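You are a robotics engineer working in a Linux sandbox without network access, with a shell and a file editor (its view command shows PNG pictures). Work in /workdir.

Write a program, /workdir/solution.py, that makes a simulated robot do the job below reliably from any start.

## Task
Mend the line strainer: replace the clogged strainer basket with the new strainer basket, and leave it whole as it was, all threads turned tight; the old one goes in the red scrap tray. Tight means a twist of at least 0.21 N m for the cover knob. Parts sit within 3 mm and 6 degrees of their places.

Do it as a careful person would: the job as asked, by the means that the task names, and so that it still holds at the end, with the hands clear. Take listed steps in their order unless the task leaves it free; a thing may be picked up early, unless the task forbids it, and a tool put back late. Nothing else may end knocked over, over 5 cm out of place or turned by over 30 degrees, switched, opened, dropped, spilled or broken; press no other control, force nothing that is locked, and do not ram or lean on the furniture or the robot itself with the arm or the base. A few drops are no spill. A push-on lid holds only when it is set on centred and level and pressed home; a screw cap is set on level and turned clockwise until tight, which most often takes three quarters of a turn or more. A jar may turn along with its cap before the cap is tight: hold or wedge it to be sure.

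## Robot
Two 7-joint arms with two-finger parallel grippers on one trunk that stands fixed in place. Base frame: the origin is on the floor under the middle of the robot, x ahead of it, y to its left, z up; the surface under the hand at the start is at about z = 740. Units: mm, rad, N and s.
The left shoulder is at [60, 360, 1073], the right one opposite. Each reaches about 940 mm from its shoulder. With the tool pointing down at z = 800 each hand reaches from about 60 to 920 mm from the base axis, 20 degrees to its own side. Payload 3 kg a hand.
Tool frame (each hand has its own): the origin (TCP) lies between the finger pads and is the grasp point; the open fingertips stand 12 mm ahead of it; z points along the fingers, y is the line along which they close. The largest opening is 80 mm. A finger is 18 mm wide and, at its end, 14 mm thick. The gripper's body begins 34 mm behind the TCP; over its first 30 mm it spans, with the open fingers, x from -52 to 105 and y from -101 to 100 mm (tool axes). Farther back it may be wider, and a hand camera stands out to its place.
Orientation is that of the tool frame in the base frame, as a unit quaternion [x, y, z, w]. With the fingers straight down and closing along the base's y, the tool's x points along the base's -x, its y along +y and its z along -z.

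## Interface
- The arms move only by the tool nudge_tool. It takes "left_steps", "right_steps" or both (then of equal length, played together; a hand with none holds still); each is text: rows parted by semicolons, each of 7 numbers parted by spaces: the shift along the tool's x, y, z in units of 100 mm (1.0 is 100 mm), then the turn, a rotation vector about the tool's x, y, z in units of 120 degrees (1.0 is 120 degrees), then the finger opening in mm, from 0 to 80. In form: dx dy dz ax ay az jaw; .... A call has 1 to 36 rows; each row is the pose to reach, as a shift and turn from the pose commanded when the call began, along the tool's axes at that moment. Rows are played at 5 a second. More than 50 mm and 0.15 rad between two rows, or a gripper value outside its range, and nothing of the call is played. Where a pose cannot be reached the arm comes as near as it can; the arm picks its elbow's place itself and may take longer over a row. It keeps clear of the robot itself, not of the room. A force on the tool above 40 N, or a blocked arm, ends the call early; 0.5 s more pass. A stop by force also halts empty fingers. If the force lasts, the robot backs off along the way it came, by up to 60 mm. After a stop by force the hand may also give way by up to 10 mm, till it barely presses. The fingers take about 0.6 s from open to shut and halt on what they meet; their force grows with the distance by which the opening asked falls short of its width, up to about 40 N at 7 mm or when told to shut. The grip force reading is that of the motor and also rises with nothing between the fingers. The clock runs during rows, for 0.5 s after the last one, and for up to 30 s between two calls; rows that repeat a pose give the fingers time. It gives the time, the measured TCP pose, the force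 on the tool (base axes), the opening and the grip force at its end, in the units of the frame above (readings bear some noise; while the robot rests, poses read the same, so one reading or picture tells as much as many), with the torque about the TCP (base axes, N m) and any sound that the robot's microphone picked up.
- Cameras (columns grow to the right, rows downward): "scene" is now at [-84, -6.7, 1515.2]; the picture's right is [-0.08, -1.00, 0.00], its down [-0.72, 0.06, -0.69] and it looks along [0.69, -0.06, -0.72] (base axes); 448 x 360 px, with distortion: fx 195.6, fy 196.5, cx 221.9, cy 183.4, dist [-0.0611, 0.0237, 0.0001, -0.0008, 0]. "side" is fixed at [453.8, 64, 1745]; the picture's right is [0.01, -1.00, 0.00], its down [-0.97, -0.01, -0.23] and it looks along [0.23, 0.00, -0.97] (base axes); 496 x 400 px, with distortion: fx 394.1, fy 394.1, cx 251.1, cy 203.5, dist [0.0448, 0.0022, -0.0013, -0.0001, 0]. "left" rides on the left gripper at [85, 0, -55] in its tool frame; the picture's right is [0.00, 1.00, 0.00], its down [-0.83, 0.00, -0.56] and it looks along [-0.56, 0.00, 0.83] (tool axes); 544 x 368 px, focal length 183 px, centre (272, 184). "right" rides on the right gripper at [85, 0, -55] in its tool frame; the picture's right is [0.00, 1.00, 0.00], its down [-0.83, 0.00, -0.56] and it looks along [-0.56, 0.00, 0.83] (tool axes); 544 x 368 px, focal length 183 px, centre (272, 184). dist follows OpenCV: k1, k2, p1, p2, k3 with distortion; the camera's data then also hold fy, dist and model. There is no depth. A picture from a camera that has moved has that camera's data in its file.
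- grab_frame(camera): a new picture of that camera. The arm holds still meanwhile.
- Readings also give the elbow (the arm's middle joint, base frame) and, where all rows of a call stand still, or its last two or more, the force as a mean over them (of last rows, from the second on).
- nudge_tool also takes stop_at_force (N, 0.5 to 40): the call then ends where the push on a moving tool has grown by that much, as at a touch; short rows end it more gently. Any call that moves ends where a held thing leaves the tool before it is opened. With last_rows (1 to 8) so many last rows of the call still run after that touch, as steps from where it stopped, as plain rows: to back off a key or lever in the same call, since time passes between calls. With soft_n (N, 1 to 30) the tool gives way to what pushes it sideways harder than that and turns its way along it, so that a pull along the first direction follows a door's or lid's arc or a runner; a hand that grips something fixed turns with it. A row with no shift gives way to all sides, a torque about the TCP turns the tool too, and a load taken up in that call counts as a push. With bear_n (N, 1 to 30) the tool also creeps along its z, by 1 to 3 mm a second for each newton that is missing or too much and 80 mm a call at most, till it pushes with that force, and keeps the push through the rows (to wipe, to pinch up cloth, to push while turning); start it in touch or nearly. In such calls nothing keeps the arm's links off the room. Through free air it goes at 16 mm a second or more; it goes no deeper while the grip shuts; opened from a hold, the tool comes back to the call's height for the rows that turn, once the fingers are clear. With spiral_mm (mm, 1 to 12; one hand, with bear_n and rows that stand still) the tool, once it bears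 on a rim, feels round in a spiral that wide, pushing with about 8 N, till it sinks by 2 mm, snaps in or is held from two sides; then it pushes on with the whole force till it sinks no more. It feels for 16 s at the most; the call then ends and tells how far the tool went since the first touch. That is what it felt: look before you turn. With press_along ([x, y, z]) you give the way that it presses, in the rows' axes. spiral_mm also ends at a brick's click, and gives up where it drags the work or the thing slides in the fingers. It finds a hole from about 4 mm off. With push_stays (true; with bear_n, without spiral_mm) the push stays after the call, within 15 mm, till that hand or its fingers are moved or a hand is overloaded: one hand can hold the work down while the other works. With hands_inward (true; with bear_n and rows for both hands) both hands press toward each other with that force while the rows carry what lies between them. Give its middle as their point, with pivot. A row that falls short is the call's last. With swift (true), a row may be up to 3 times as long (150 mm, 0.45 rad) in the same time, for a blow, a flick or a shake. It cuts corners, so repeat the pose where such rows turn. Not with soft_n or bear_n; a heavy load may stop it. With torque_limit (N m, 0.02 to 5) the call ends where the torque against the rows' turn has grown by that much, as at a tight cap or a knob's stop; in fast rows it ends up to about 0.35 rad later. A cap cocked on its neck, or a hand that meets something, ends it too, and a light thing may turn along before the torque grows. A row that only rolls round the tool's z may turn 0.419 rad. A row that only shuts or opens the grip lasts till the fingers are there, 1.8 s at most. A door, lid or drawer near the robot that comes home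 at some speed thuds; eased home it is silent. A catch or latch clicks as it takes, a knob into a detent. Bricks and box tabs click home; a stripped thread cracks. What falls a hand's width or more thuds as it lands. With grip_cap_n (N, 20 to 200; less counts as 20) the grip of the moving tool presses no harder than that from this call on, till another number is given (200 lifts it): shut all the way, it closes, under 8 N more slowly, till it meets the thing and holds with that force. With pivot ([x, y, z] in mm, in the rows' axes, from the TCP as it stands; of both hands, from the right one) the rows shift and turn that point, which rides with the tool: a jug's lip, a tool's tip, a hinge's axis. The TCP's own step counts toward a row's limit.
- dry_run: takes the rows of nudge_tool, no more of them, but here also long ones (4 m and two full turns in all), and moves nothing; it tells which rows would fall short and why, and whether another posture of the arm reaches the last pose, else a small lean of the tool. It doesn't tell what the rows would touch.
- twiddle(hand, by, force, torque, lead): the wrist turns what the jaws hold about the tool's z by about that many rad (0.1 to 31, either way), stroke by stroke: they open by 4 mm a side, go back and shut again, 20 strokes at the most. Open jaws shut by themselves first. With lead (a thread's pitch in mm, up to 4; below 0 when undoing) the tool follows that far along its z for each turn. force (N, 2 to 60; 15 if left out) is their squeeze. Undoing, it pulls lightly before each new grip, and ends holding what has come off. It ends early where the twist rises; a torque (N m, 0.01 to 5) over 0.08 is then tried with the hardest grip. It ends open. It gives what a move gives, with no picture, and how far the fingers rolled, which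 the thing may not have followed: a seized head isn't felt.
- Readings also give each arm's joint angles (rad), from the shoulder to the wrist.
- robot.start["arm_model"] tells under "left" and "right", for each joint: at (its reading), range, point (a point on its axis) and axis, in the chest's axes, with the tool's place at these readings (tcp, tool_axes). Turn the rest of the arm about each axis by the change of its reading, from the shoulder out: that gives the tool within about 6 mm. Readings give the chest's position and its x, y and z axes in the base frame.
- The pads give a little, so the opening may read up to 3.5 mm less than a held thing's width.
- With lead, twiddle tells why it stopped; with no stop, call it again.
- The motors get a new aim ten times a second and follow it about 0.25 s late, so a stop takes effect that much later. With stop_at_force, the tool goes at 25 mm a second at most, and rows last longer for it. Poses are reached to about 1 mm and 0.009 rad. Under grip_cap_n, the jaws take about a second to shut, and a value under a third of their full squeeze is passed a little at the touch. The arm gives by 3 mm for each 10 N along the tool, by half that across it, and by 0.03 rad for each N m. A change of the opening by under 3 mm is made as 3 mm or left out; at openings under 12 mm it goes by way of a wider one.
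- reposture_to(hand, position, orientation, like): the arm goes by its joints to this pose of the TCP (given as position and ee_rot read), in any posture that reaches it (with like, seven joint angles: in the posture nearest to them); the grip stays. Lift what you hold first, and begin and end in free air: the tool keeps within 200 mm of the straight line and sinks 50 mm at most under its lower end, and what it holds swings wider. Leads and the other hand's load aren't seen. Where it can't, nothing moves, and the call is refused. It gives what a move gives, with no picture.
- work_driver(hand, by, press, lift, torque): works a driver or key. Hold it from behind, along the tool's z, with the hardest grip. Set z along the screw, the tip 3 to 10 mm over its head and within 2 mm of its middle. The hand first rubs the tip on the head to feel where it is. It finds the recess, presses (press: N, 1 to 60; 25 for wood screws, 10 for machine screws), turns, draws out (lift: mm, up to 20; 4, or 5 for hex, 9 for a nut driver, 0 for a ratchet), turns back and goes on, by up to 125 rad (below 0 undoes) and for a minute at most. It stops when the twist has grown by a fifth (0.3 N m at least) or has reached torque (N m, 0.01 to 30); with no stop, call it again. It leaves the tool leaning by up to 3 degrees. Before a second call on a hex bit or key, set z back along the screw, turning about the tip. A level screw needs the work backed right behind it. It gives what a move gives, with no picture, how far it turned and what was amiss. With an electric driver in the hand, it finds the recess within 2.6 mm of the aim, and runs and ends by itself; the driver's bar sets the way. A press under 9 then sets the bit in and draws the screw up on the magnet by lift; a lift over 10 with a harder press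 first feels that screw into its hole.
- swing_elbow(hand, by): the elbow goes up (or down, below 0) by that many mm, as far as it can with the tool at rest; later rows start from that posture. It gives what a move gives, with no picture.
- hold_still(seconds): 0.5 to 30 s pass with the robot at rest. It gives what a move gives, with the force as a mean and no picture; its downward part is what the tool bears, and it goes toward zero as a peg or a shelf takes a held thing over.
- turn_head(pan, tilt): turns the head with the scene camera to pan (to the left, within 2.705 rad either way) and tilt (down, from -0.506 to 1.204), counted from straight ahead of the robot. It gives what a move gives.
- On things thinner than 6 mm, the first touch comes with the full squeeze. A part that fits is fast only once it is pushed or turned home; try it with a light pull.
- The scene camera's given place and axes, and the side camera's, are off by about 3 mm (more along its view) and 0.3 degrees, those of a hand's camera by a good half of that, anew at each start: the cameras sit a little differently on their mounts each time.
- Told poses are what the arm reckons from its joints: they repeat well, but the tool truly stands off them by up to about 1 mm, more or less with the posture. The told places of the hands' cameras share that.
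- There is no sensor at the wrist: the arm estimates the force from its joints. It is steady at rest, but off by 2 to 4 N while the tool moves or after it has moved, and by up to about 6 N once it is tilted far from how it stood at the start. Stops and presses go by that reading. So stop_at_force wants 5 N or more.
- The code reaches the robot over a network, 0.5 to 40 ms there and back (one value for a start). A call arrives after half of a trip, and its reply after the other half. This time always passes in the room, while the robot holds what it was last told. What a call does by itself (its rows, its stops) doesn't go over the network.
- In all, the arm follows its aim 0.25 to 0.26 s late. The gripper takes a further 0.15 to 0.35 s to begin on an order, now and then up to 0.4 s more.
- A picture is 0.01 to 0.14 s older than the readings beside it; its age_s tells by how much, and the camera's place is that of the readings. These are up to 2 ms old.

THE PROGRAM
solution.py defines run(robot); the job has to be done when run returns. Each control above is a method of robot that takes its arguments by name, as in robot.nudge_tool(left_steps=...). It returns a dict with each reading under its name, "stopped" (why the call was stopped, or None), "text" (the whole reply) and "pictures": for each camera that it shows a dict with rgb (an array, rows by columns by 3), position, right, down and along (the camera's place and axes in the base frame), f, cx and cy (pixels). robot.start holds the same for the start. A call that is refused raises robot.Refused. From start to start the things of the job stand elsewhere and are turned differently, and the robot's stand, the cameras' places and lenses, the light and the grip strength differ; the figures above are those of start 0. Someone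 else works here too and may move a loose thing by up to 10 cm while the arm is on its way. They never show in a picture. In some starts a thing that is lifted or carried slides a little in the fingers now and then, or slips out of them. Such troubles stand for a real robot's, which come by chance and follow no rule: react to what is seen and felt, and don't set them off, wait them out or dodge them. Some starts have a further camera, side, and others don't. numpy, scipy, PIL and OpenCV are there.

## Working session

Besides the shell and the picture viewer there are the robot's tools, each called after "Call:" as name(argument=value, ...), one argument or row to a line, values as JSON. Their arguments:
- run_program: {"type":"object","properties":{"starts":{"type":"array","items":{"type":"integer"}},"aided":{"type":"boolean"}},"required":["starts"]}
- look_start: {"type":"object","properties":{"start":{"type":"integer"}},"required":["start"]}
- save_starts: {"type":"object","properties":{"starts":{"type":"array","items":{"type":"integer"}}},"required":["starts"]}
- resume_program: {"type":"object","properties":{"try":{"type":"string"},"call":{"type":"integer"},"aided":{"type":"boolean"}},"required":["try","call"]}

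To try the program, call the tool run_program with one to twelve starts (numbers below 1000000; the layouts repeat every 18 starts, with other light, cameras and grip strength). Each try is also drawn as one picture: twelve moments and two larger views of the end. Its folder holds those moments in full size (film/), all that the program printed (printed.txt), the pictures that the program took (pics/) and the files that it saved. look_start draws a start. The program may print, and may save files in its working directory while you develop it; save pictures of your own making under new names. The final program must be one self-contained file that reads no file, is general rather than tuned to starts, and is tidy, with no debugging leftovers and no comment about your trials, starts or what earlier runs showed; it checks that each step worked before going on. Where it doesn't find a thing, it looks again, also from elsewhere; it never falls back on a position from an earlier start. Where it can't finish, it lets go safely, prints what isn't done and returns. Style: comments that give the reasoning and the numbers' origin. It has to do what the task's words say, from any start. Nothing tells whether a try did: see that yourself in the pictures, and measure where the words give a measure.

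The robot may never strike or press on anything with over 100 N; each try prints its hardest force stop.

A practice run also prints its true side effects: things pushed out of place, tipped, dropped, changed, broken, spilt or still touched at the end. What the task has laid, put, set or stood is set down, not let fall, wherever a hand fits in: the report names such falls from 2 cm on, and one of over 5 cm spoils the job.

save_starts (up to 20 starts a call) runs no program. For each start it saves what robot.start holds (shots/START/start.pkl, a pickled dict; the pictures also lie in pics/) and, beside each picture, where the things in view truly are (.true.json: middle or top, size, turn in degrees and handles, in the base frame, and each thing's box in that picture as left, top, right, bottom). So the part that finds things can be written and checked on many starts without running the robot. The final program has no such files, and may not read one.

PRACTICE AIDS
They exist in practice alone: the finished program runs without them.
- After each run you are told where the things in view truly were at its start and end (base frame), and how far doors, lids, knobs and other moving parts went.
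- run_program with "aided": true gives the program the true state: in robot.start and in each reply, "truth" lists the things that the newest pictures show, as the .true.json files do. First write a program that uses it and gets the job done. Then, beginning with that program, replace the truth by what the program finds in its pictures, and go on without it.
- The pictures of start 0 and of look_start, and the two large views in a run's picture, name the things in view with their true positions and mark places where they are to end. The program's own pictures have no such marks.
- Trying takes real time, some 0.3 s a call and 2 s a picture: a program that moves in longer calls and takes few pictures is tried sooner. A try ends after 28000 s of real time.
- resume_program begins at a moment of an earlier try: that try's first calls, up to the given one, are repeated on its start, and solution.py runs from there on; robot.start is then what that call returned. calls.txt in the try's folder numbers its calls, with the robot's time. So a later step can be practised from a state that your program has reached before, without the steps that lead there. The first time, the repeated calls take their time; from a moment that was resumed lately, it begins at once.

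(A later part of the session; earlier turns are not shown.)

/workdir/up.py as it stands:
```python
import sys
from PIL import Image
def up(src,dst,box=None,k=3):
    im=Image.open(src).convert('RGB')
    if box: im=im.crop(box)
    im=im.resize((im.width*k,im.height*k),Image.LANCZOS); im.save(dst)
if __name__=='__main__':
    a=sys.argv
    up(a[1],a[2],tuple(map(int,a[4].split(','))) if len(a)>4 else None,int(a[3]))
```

View /workdir/v/a.png

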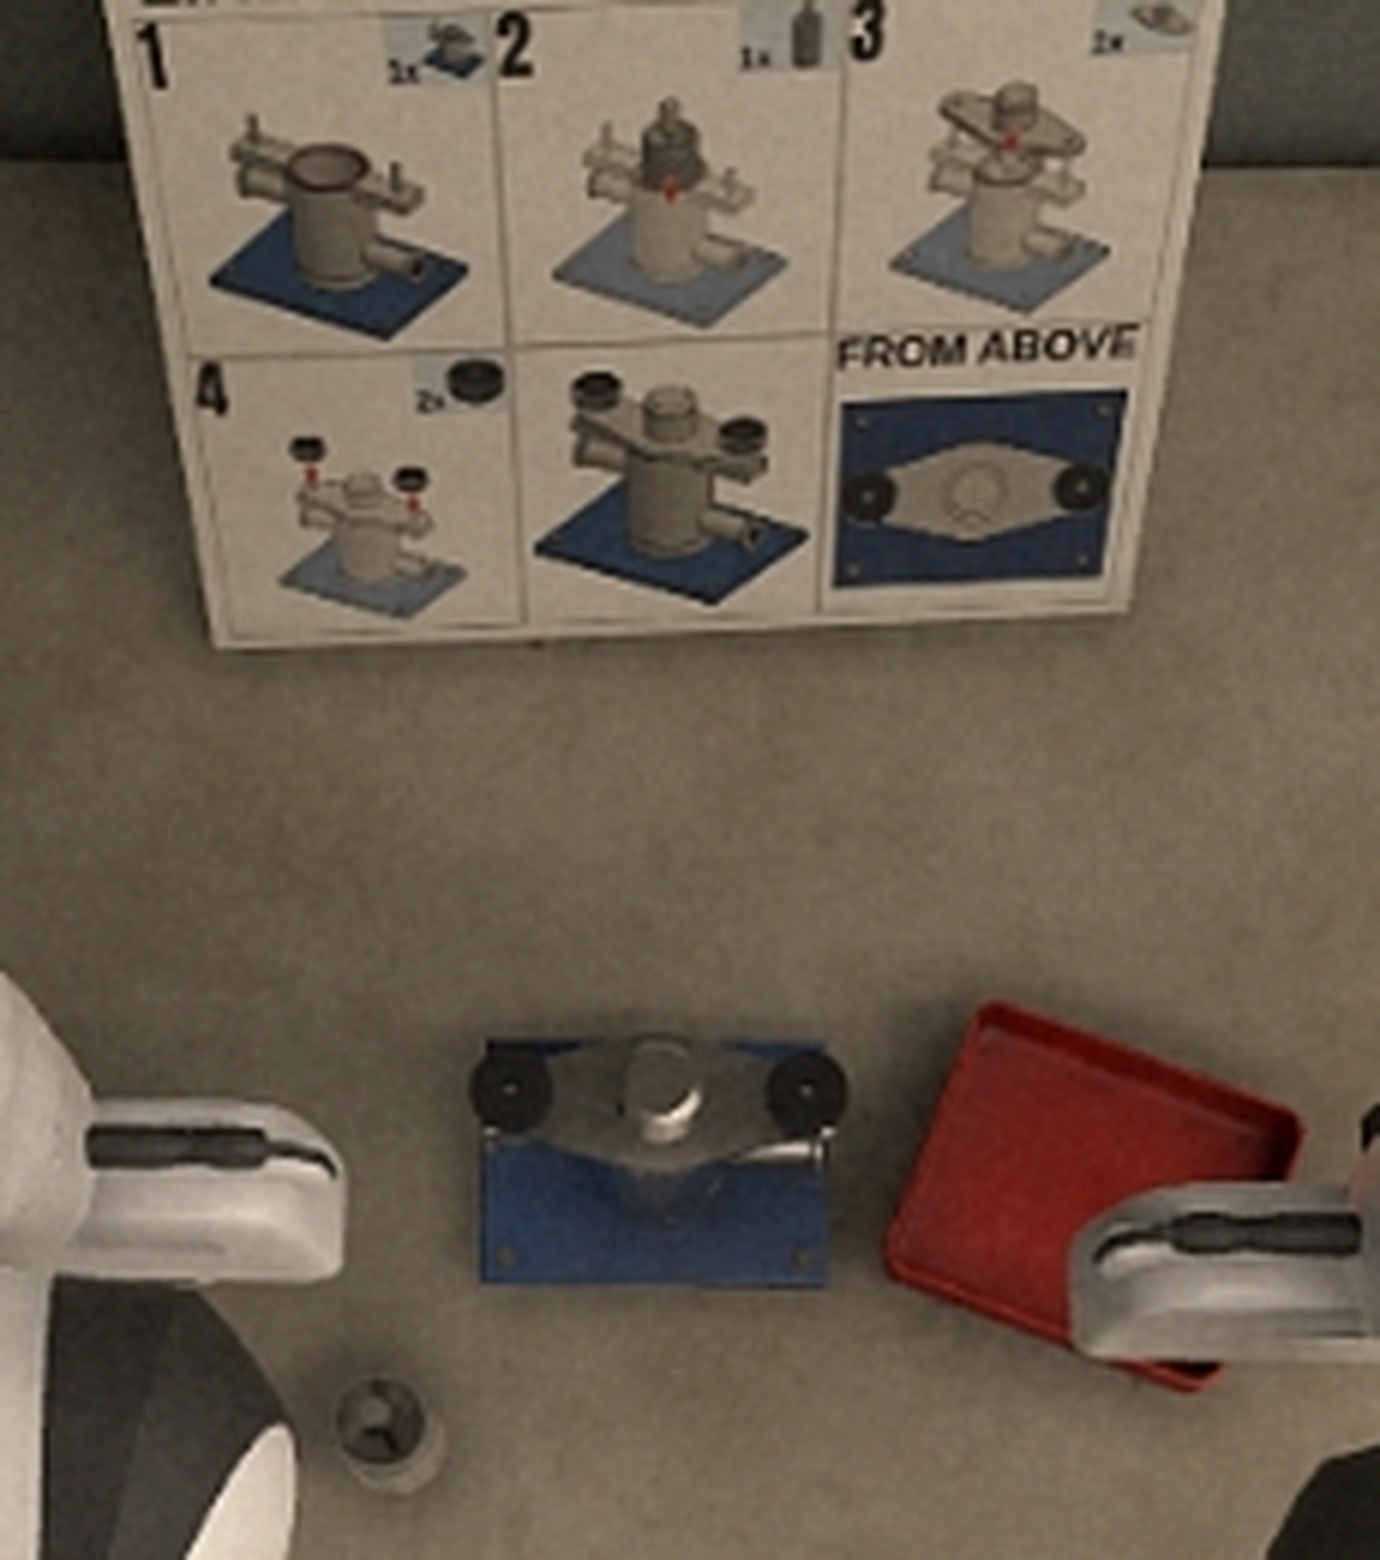

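View /workdir/v/b.png

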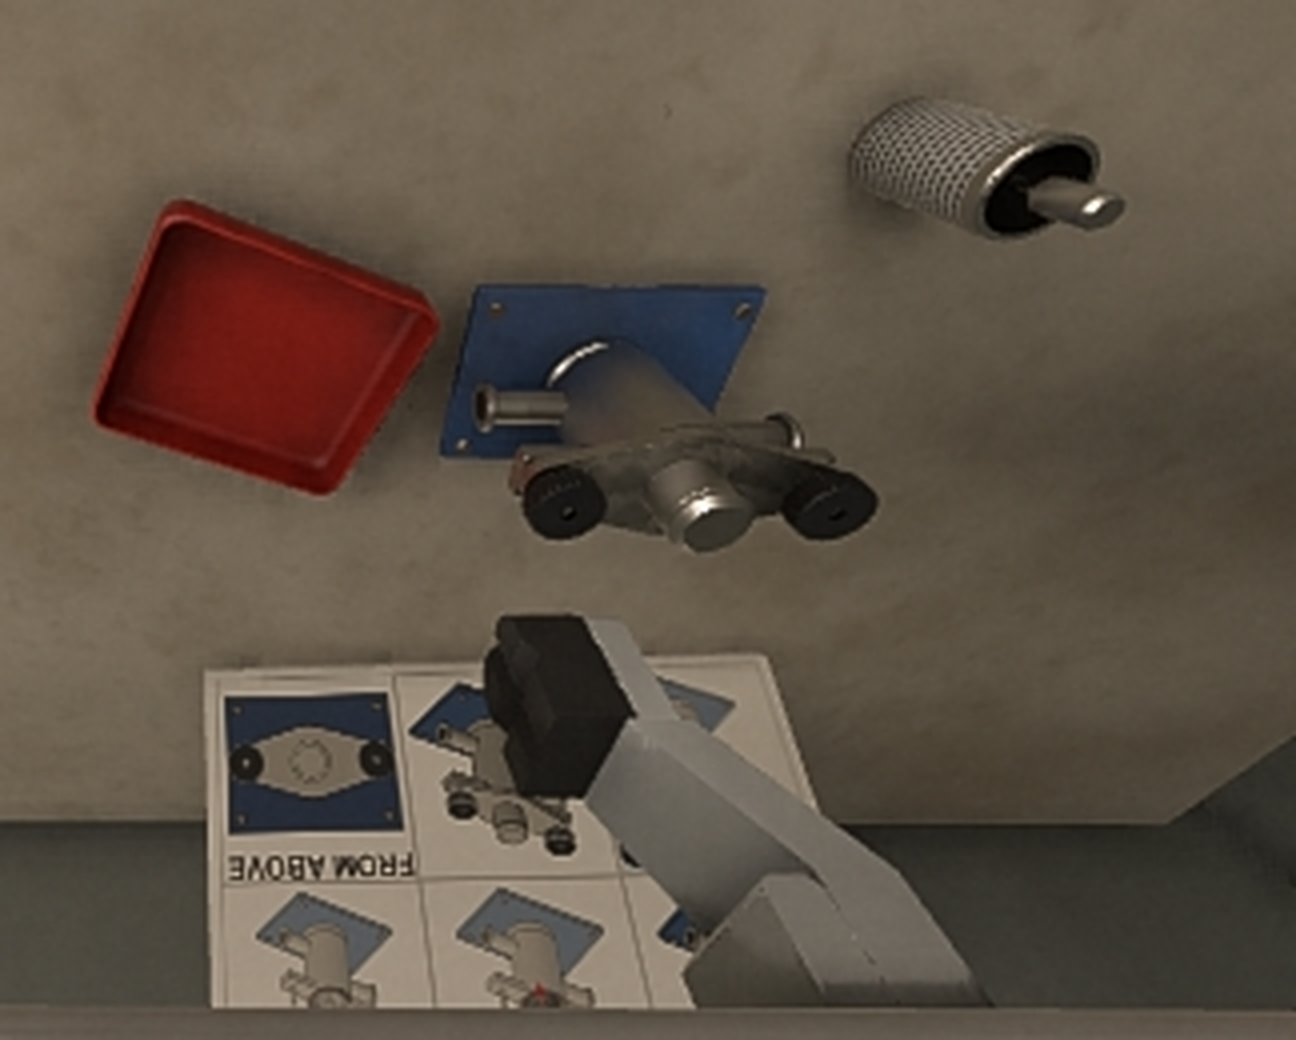

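View /workdir/v/all_side.png

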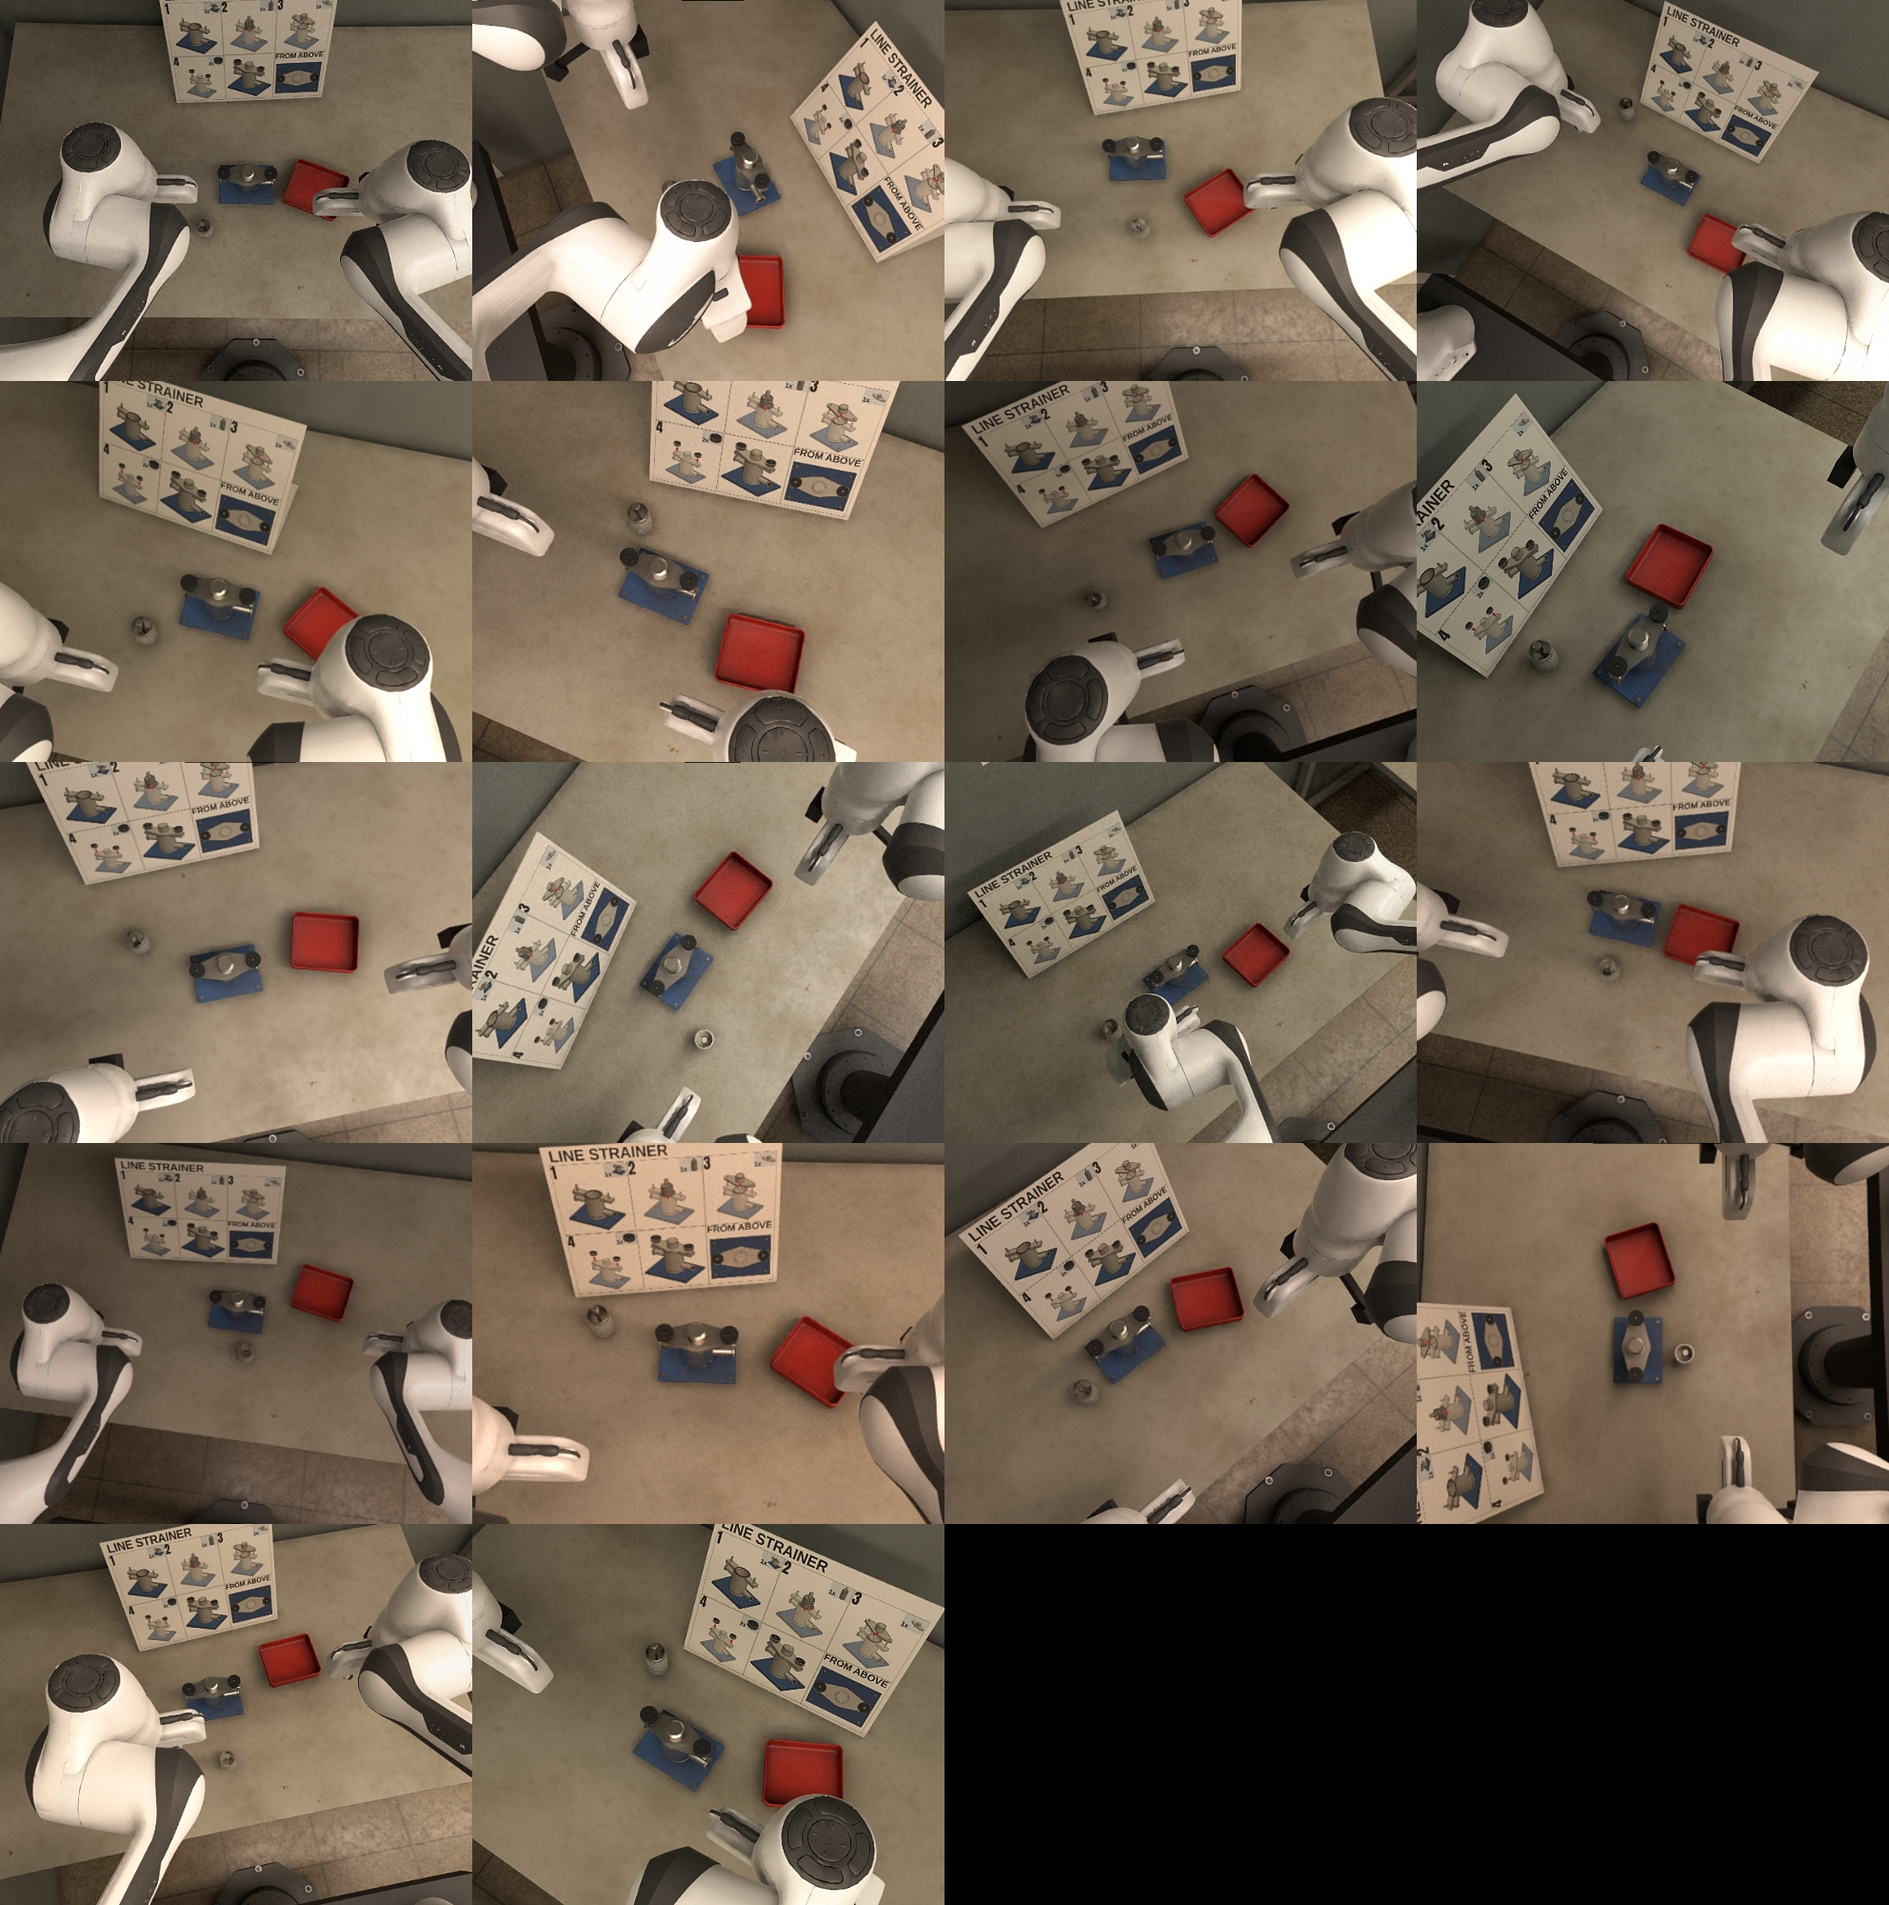

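View /workdir/v/all_left.png

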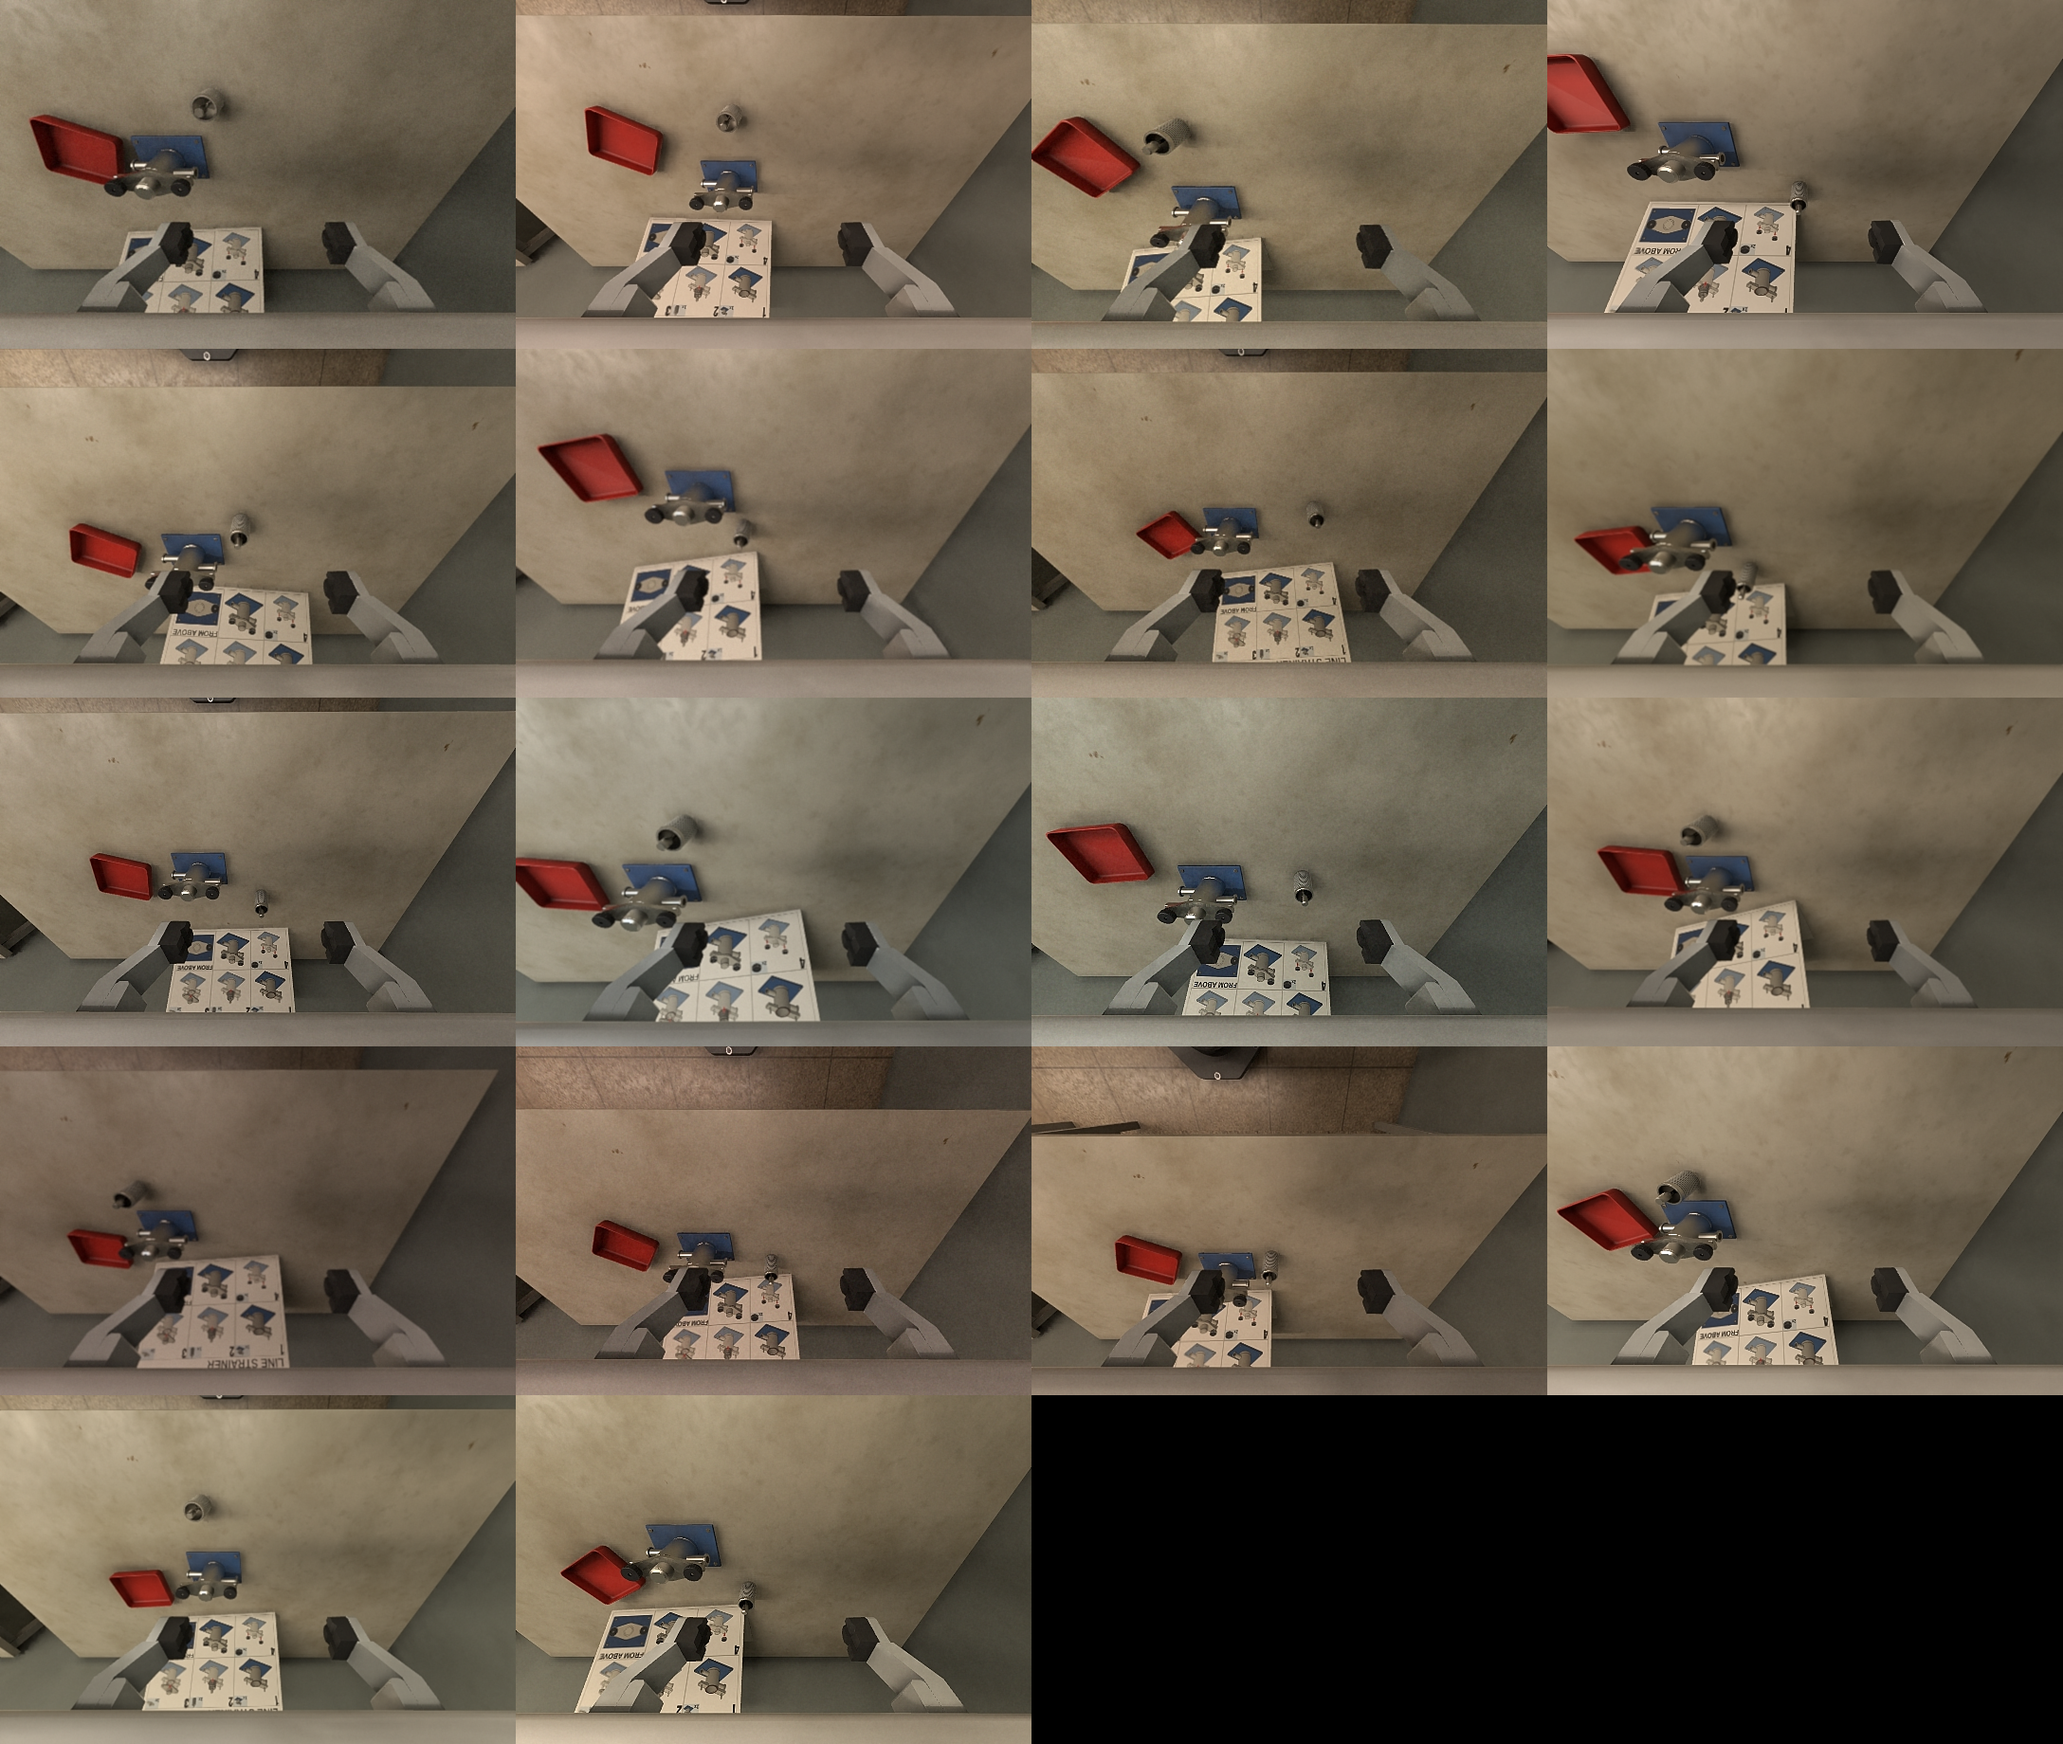

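```bash
cd /workdir; python3 up.py shots/0/pics/000_scene.png v/a.png 3; python3 -c "
import json,glob,pickle
for s in range(18):
    d=pickle.load(open(f'shots/{s}/start.pkl','rb'))
    print(s,d['head pan, tilt'],d['chest position'],d['pictures']['scene']['position'],d['pictures']['scene']['f'],d['pictures']['left']['f'],d['pictures']['right']['f'],d['left_ee_rot'],d['right_ee_rot'], [k for k in d['pictures']['left']])
"
```

```text
0 [-0.084, 0.808] [0.0, 0.1, 1073.0] [ -84.    -6.7 1515.2] 195.6 182.7 182.7 [0.0, 1.0, 0.0, 0.0] [0.0, 1.0, 0.0, 0.0] ['position', 'right', 'down', 'along', 'f', 'cx', 'cy', 'age_s', 'rgb']
1 [0.026, 0.773] [-0.1, 0.1, 1073.0] [ -82.1    2.1 1518.1] 245.1 182.7 182.7 [0.0, 1.0, 0.0, 0.001] [0.0, 1.0, 0.0, 0.0] ['position', 'right', 'down', 'along', 'f', 'cx', 'cy', 'age_s', 'rgb']
2 [-0.07, 0.75] [-0.2, -0.0, 1072.9] [ -81.4   -5.8 1519.9] 246.5 182.7 182.7 [0.001, 1.0, 0.0, 0.0] [0.0, 1.0, 0.0, 0.0] ['position', 'right', 'down', 'along', 'f', 'cx', 'cy', 'age_s', 'rgb']
3 [-0.072, 0.787] [-0.0, 0.1, 1072.8] [ -83.    -5.7 1516.9] 188.3 182.7 182.7 [0.0, 1.0, 0.0, -0.001] [-0.001, 1.0, -0.001, 0.0] ['position', 'right', 'down', 'along', 'f', 'cx', 'cy', 'age_s', 'rgb']
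4 [0.051, 0.768] [-0.0, 0.1, 1073.1] [ -82.     4.2 1518.5] 215.8 182.7 182.7 [0.0, 1.0, 0.0, 0.001] [0.0, 1.0, 0.0, 0.0] ['position', 'right', 'down', 'along', 'f', 'cx', 'cy', 'age_s', 'rgb']
5 [-0.099, 0.756] [0.1, -0.1, 1072.9] [ -81.7   -8.1 1519.5] 182.4 182.7 182.7 [0.0, 1.0, 0.0, 0.0] [0.0, 1.0, 0.0, 0.0] ['position', 'right', 'down', 'along', 'f', 'cx', 'cy', 'age_s', 'rgb']
6 [0.099, 0.742] [0.0, -0.0, 1073.0] [ -81.2    8.3 1520.6] 235.6 182.7 182.7 [0.0, 1.0, 0.0, 0.0] [-0.001, 1.0, -0.001, -0.001] ['position', 'right', 'down', 'along', 'f', 'cx', 'cy', 'age_s', 'rgb']
7 [-0.007, 0.689] [0.1, 0.2, 1073.2] [-7.8600e+01 -6.0000e-01  1.5251e+03] 185.8 182.7 182.7 [0.0, 1.0, 0.0, 0.0] [0.001, 1.0, 0.0, 0.0] ['position', 'right', 'down', 'along', 'f', 'cx', 'cy', 'age_s', 'rgb']
8 [0.0, 0.742] [0.2, 0.0, 1072.8] [ -80.8    0.  1520.6] 182.9 182.7 182.7 [0.0, 1.0, 0.0, 0.0] [0.0, 1.0, 0.0, 0.0] ['position', 'right', 'down', 'along', 'f', 'cx', 'cy', 'age_s', 'rgb']
9 [-0.028, 0.798] [0.1, 0.2, 1072.8] [ -83.3   -2.3 1516. ] 229.0 182.7 182.7 [0.001, 1.0, 0.0, 0.0] [0.001, 1.0, 0.0, 0.001] ['position', 'right', 'down', 'along', 'f', 'cx', 'cy', 'age_s', 'rgb']
10 [0.108, 0.791] [-0.2, 0.0, 1073.0] [ -83.4    8.8 1516.6] 180.7 182.7 182.7 [0.001, 1.0, 0.0, -0.001] [-0.001, 1.0, 0.0, 0.0] ['position', 'right', 'down', 'along', 'f', 'cx', 'cy', 'age_s', 'rgb']
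11 [-0.117, 0.806] [-0.2, 0.1, 1072.8] [ -83.8   -9.5 1514.8] 224.0 182.7 182.7 [0.002, 1.0, 0.0, -0.001] [-0.001, 1.0, 0.0, 0.0] ['position', 'right', 'down', 'along', 'f', 'cx', 'cy', 'age_s', 'rgb']
12 [0.026, 0.733] [0.0, -0.2, 1072.9] [ -80.4    2.2 1521.4] 215.7 182.7 182.7 [0.001, 1.0, 0.0, 0.0] [0.0, 1.0, 0.0, 0.0] ['position', 'right', 'down', 'along', 'f', 'cx', 'cy', 'age_s', 'rgb']
13 [-0.08, 0.721] [-0.1, 0.1, 1073.1] [ -80.2   -6.7 1522.3] 217.8 182.7 182.7 [0.0, 1.0, 0.0, 0.0] [0.0, 1.0, 0.0, 0.0] ['position', 'right', 'down', 'along', 'f', 'cx', 'cy', 'age_s', 'rgb']
14 [0.113, 0.613] [0.0, -0.2, 1073.2] [ -76.5    9.9 1531.7] 242.8 182.7 182.7 [0.001, 1.0, 0.001, -0.001] [0.0, 1.0, 0.0, 0.0] ['position', 'right', 'down', 'along', 'f', 'cx', 'cy', 'age_s', 'rgb']
15 [-0.051, 0.756] [-0.0, 0.1, 1072.9] [ -81.5   -4.2 1519.5] 219.9 182.7 182.7 [0.0, 1.0, 0.0, 0.0] [0.0, 1.0, 0.0, 0.0] ['position', 'right', 'down', 'along', 'f', 'cx', 'cy', 'age_s', 'rgb']
16 [-0.134, 0.808] [0.1, -0.1, 1073.0] [ -84.4  -10.7 1515.3] 226.2 182.7 182.7 [-0.001, 1.0, -0.001, 0.0] [0.0, 1.0, 0.0, 0.0] ['position', 'right', 'down', 'along', 'f', 'cx', 'cy', 'age_s', 'rgb']
17 [-0.061, 0.721] [-0.1, 0.1, 1073.0] [ -80.    -5.1 1522.4] 214.4 182.7 182.7 [0.0, 1.0, 0.0, 0.001] [0.0, 1.0, 0.001, 0.0] ['position', 'right', 'down', 'along', 'f', 'cx', 'cy', 'age_s', 'rgb']
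```

View /workdir/v/a.png

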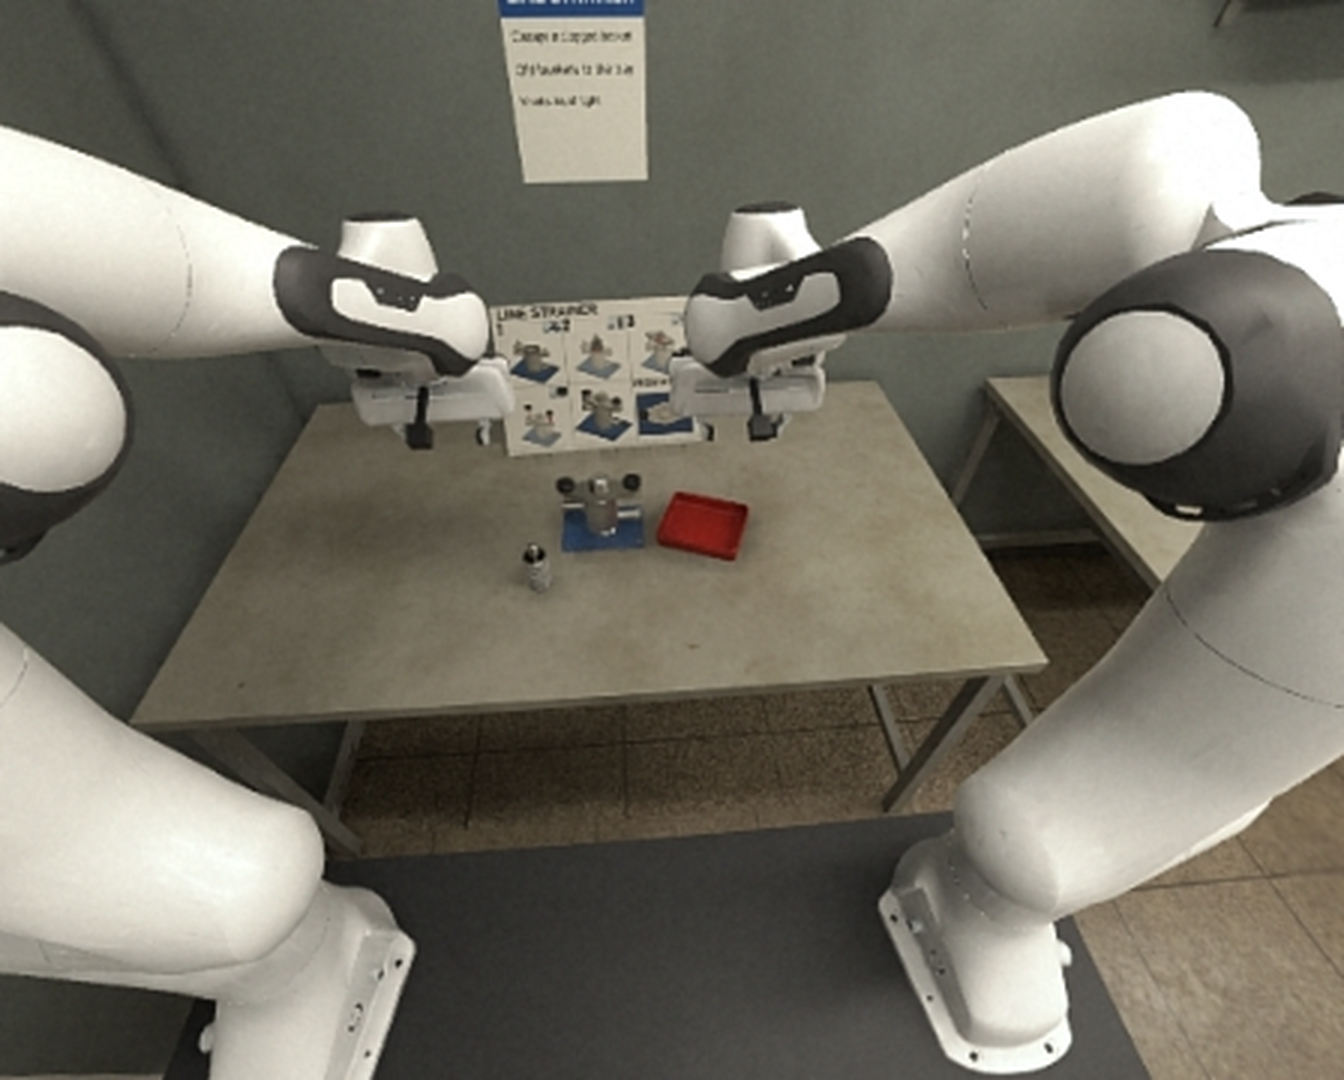

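```bash
cd /workdir; mkdir -p dev; cat > dev/xlib.py <<'E'
import numpy as np, pickle, math, json
from scipy.spatial.transform import Rotation as Rot
np.set_printoptions(precision=2, suppress=True, linewidth=200)
def down(yaw=0.0, lean=0.0):
    R0=np.diag([-1.,1,-1])
    return Rot.from_euler('z',yaw).as_matrix()@Rot.from_euler('y',-lean).as_matrix()@R0
class X:
    def __init__(s,robot):
        s.r=robot; s.last=robot.start; s.jaw={'left':80,'right':80}; s.n=0; s.truth=robot.start.get('truth')
    def call(s,name,**k):
        o=getattr(s.r,name)(**k)
        if 'left_position' in o: s.last=o
        if o.get('truth'): s.truth=o['truth']
        return o
    def pose(s,h):
        return np.array(s.last[h+'_position'],float),Rot.from_quat(s.last[h+'_ee_rot']).as_matrix()
    def rows(s,h,p,R,jaw,step=40,hold=0):
        p0,R0=s.pose(h)
        d=R0.T@(np.array(p,float)-p0); w=Rot.from_matrix(R0.T@R).as_rotvec()
        n=max(1,int(math.ceil(max(np.linalg.norm(d)/step,np.linalg.norm(w)/0.14))))
        rows=[list(d*i/n/100)+list(w*i/n/(2*np.pi/3))+[jaw] for i in range(1,n+1)]
        rows+= [rows[-1]]*hold
        return '; '.join(' '.join('%.5f'%v for v in r) for r in rows)
    def go(s,h,p=None,R=None,jaw=None,step=40,hold=0,**k):
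        p0,R0=s.pose(h)
        if p is None: p=p0
        if R is None: R=R0
        if jaw is not None: s.jaw[h]=jaw
        o=s.call('nudge_tool',**{h+'_steps':s.rows(h,p,R,s.jaw[h],step,hold)},**k)
        s.rep(h,'go %s'%np.array(p),o)
        return o
    def rep(s,h,tag,o):
        p,R=s.pose(h)
        print(tag,'| t',o['t'],'p',p,'yaw %.3f'%math.atan2(-R[0,1],R[1,1]),'z',R[:2,2]*57.3,'F',o[h+'_force'],'T',o[h+'_torque'],'w',o[h+'_grip_width'],o[h+'_finger_force'],'q7',o[h+'_joint angles'][6],'stop',o['stopped'], list(o.get('pictures',{})))
    def pic(s,h,name):
        o=s.call('grab_frame',camera=h)
        d={k:v for k,v in o.items() if k!='pictures'}; d['pictures']={c:dict(v) for c,v in o['pictures'].items()}
        pickle.dump(d,open(name+'.pkl','wb'))
        return o
    def things(s,name):
        t=s.truth
        if isinstance(t,dict): t=t.get('things',t)
        return [o for o in t if o['name']==name and 'centre' in o]
E
cat > dev/e1.py <<'E'
def run(robot):
    x=X(robot)
    print(robot.start['truth'])
    print([a for a in dir(robot) if not a.startswith('_')])
    o=x.go('right',[500,-400,1050])
    print(o['text']); print(list(o))
    k=np.array([720,108,852.])
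    x.go('left',[720,50,960],down(0)); x.pic('left','h960')
    x.go('left',[720,50,900],down(0)); x.pic('left','h900')
    x.go('left',[720,108,900],down(0),jaw=50); x.pic('left','k900')
    x.go('left',[720,108,875],down(0)); x.pic('left','k875')
    x.go('left',[720,108,857],down(0),stop_at_force=8); x.pic('left','k857')
    x.go('left',jaw=0); x.pic('left','kgrip')
    for i in range(3):
        o=x.call('twiddle',hand='left',by=-31,force=30,lead=-1.25)
        print(o['text']); x.rep('left','tw',o)
        o=x.pic('left','tw%d'%i); print(o['truth'])
        if o['left_grip_width']<34: break
    p,R=x.pose('left')
    x.go('left',p+[0,0,25]); x.pic('left','up')
E
cat dev/xlib.py dev/e1.py > solution.py
```

```text
(no output)
```

Call:
run_program(
  starts=[0],
  aided=true,
)

```text
start 0: the program crashed; ended at 73 s after 15 calls; force stops 0; side effects: none; picture: runs/002_start0/film.png
truly, at the start (base frame, mm): new strainer basket middle [595.0, 159.0, 789.0], turned 168.0 degrees; strainer cover middle [720.0, 50.0, 853.0], turned -90.0 degrees; cover knob middle [720.0, 108.0, 852.0], turned -90.0 degrees; cover knob middle [720.0, -8.0, 852.0], turned -90.0 degrees; red scrap tray top [704.0, -138.0, 744.0], turned -111.0 degrees; red scrap tray middle [704.0, -138.0, 755.0], turned -111.0 degrees; strainer housing middle [720.0, 50.0, 799.0], turned -90.0 degrees
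truly, at the end (base frame, mm): new strainer basket middle [595.0, 159.0, 789.0], turned 168.0 degrees; strainer cover middle [720.0, 50.0, 853.0], turned -90.0 degrees; cover knob middle [720.0, 108.0, 854.0], turned 10.0 degrees; cover knob middle [720.0, -8.0, 852.0], turned -90.0 degrees; red scrap tray top [704.0, -138.0, 744.0], turned -111.0 degrees; strainer housing middle [720.0, 50.0, 799.0], turned -90.0 degrees; red scrap tray middle [704.0, -138.0, 755.0], turned -111.0 degrees; leaflet middle [1069.0, 49.0, 873.0], turned -87.0 degrees
w 31.0 39.7 q7 0.424 stop None []
t: 73.0
left_position: [719.9, 108.3, 860.6]
left_ee_rot: [0.769, -0.639, -0.008, 0.003]
left_force: [-2.1, -1.9, -0.1]
left_mean force: [-2.06, -1.85, -0.06]
left_torque: [-0.02, -0.32, 0.05]
left_grip_width: 48.5
left_finger_force: 0.1
left_joint angles: [0.571, 0.757, -0.257, 1.52, 0.223, 0.911, 1.995]
left_elbow: [303.1, 229.1, 1247.8]
right_position: [499.9, -399.5, 1049.9]
right_ee_rot: [0.0, 1.0, 0.0, 0.0]
right_force: [0.3, 0.5, 0.1]
right_mean force: [0.2, 0.61, 0.1]
right_torque: [-0.07, 0.04, 0.12]
right_grip_width: 80.0
right_finger_force: 0.1
right_joint angles: [0.052, -0.297, -0.138, 2.447, -0.047, 0.988, -0.052]
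right_elbow: [47.0, -372.0, 1399.0]
chest position: [0.0, 0.1, 1073.0]
chest axes: [[1.0, 0.0, 0.0], [0.0, 1.0, 0.0], [0.0, 0.0, 1.0]]
head pan, tilt: [-0.084, 0.808]
fingers rolled: -14.312
strokes: 6
tw | t 73.0 p [719.9 108.3 860.6] yaw 1.755 z [-0.92  0.32] F [-2.1, -1.9, -0.1] T [-0.02, -0.32, 0.05] w 48.5 0.1 q7 1.995 stop None []
[{'name': 'new strainer basket', 'centre': [595.0, 159.0, 789.0], 'size': [42.0, 42.0, 99.0], 'yaw': 168.0, 'tilt': 0, 'foot_top_z': [740.0, 839.0]}, {'name': 'strainer cover', 'centre': [720.0, 50.0, 853.0], 'size': [142.0, 58.0, 34.0], 'yaw': -90.0, 'tilt': 0, 'foot_top_z': [836.0, 870.0]}, {'name': 'cover knob', 'centre': [720.0, 108.0, 854.0], 'size': [32.0, 32.0, 18.0], 'yaw': 10.0, 'tilt': 0, 'foot_top_z': [845.0, 863.0]}, {'name': 'cover knob', 'centre': [720.0, -8.0, 852.0], 'size': [32.0, 32.0, 18.0], 'yaw': -90.0, 'tilt': 0, 'foot_top_z': [843.0, 861.0]}, {'name': 'red scrap tray', 'top': [704.0, -138.0, 744.0], 'size': [134.0, 114.0], 'yaw': -111.0}, {'name': 'strainer housing', 'centre': [720.0, 50.0, 799.0], 'size': [150.0, 110.0, 118.0], 'yaw': -90.0, 'tilt': 0, 'foot_top_z': [740.0, 858.0]}, {'name': 'red scrap tray', 'centre': [704.0, -138.0, 755.0], 'size': [150.0, 130.0, 30.0], 'yaw': -111.0, 'tilt': 0, 'foot_top_z': [740.0, 770.0]}, {'name': 'leaflet', 'centre': [1069.0, 49.0, 873.0], 'size': [420.0, 193.0, 265.0], 'yaw': -87.0, 'tilt': 0, 'foot_top_z': [740.0, 1005.0]}]
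Traceback (most recent call last):
  File "solution.py", line 61, in run
    if o['left_grip_width']<34: break
       ~^^^^^^^^^^^^^^^^^^^
KeyError: 'left_grip_width'
```

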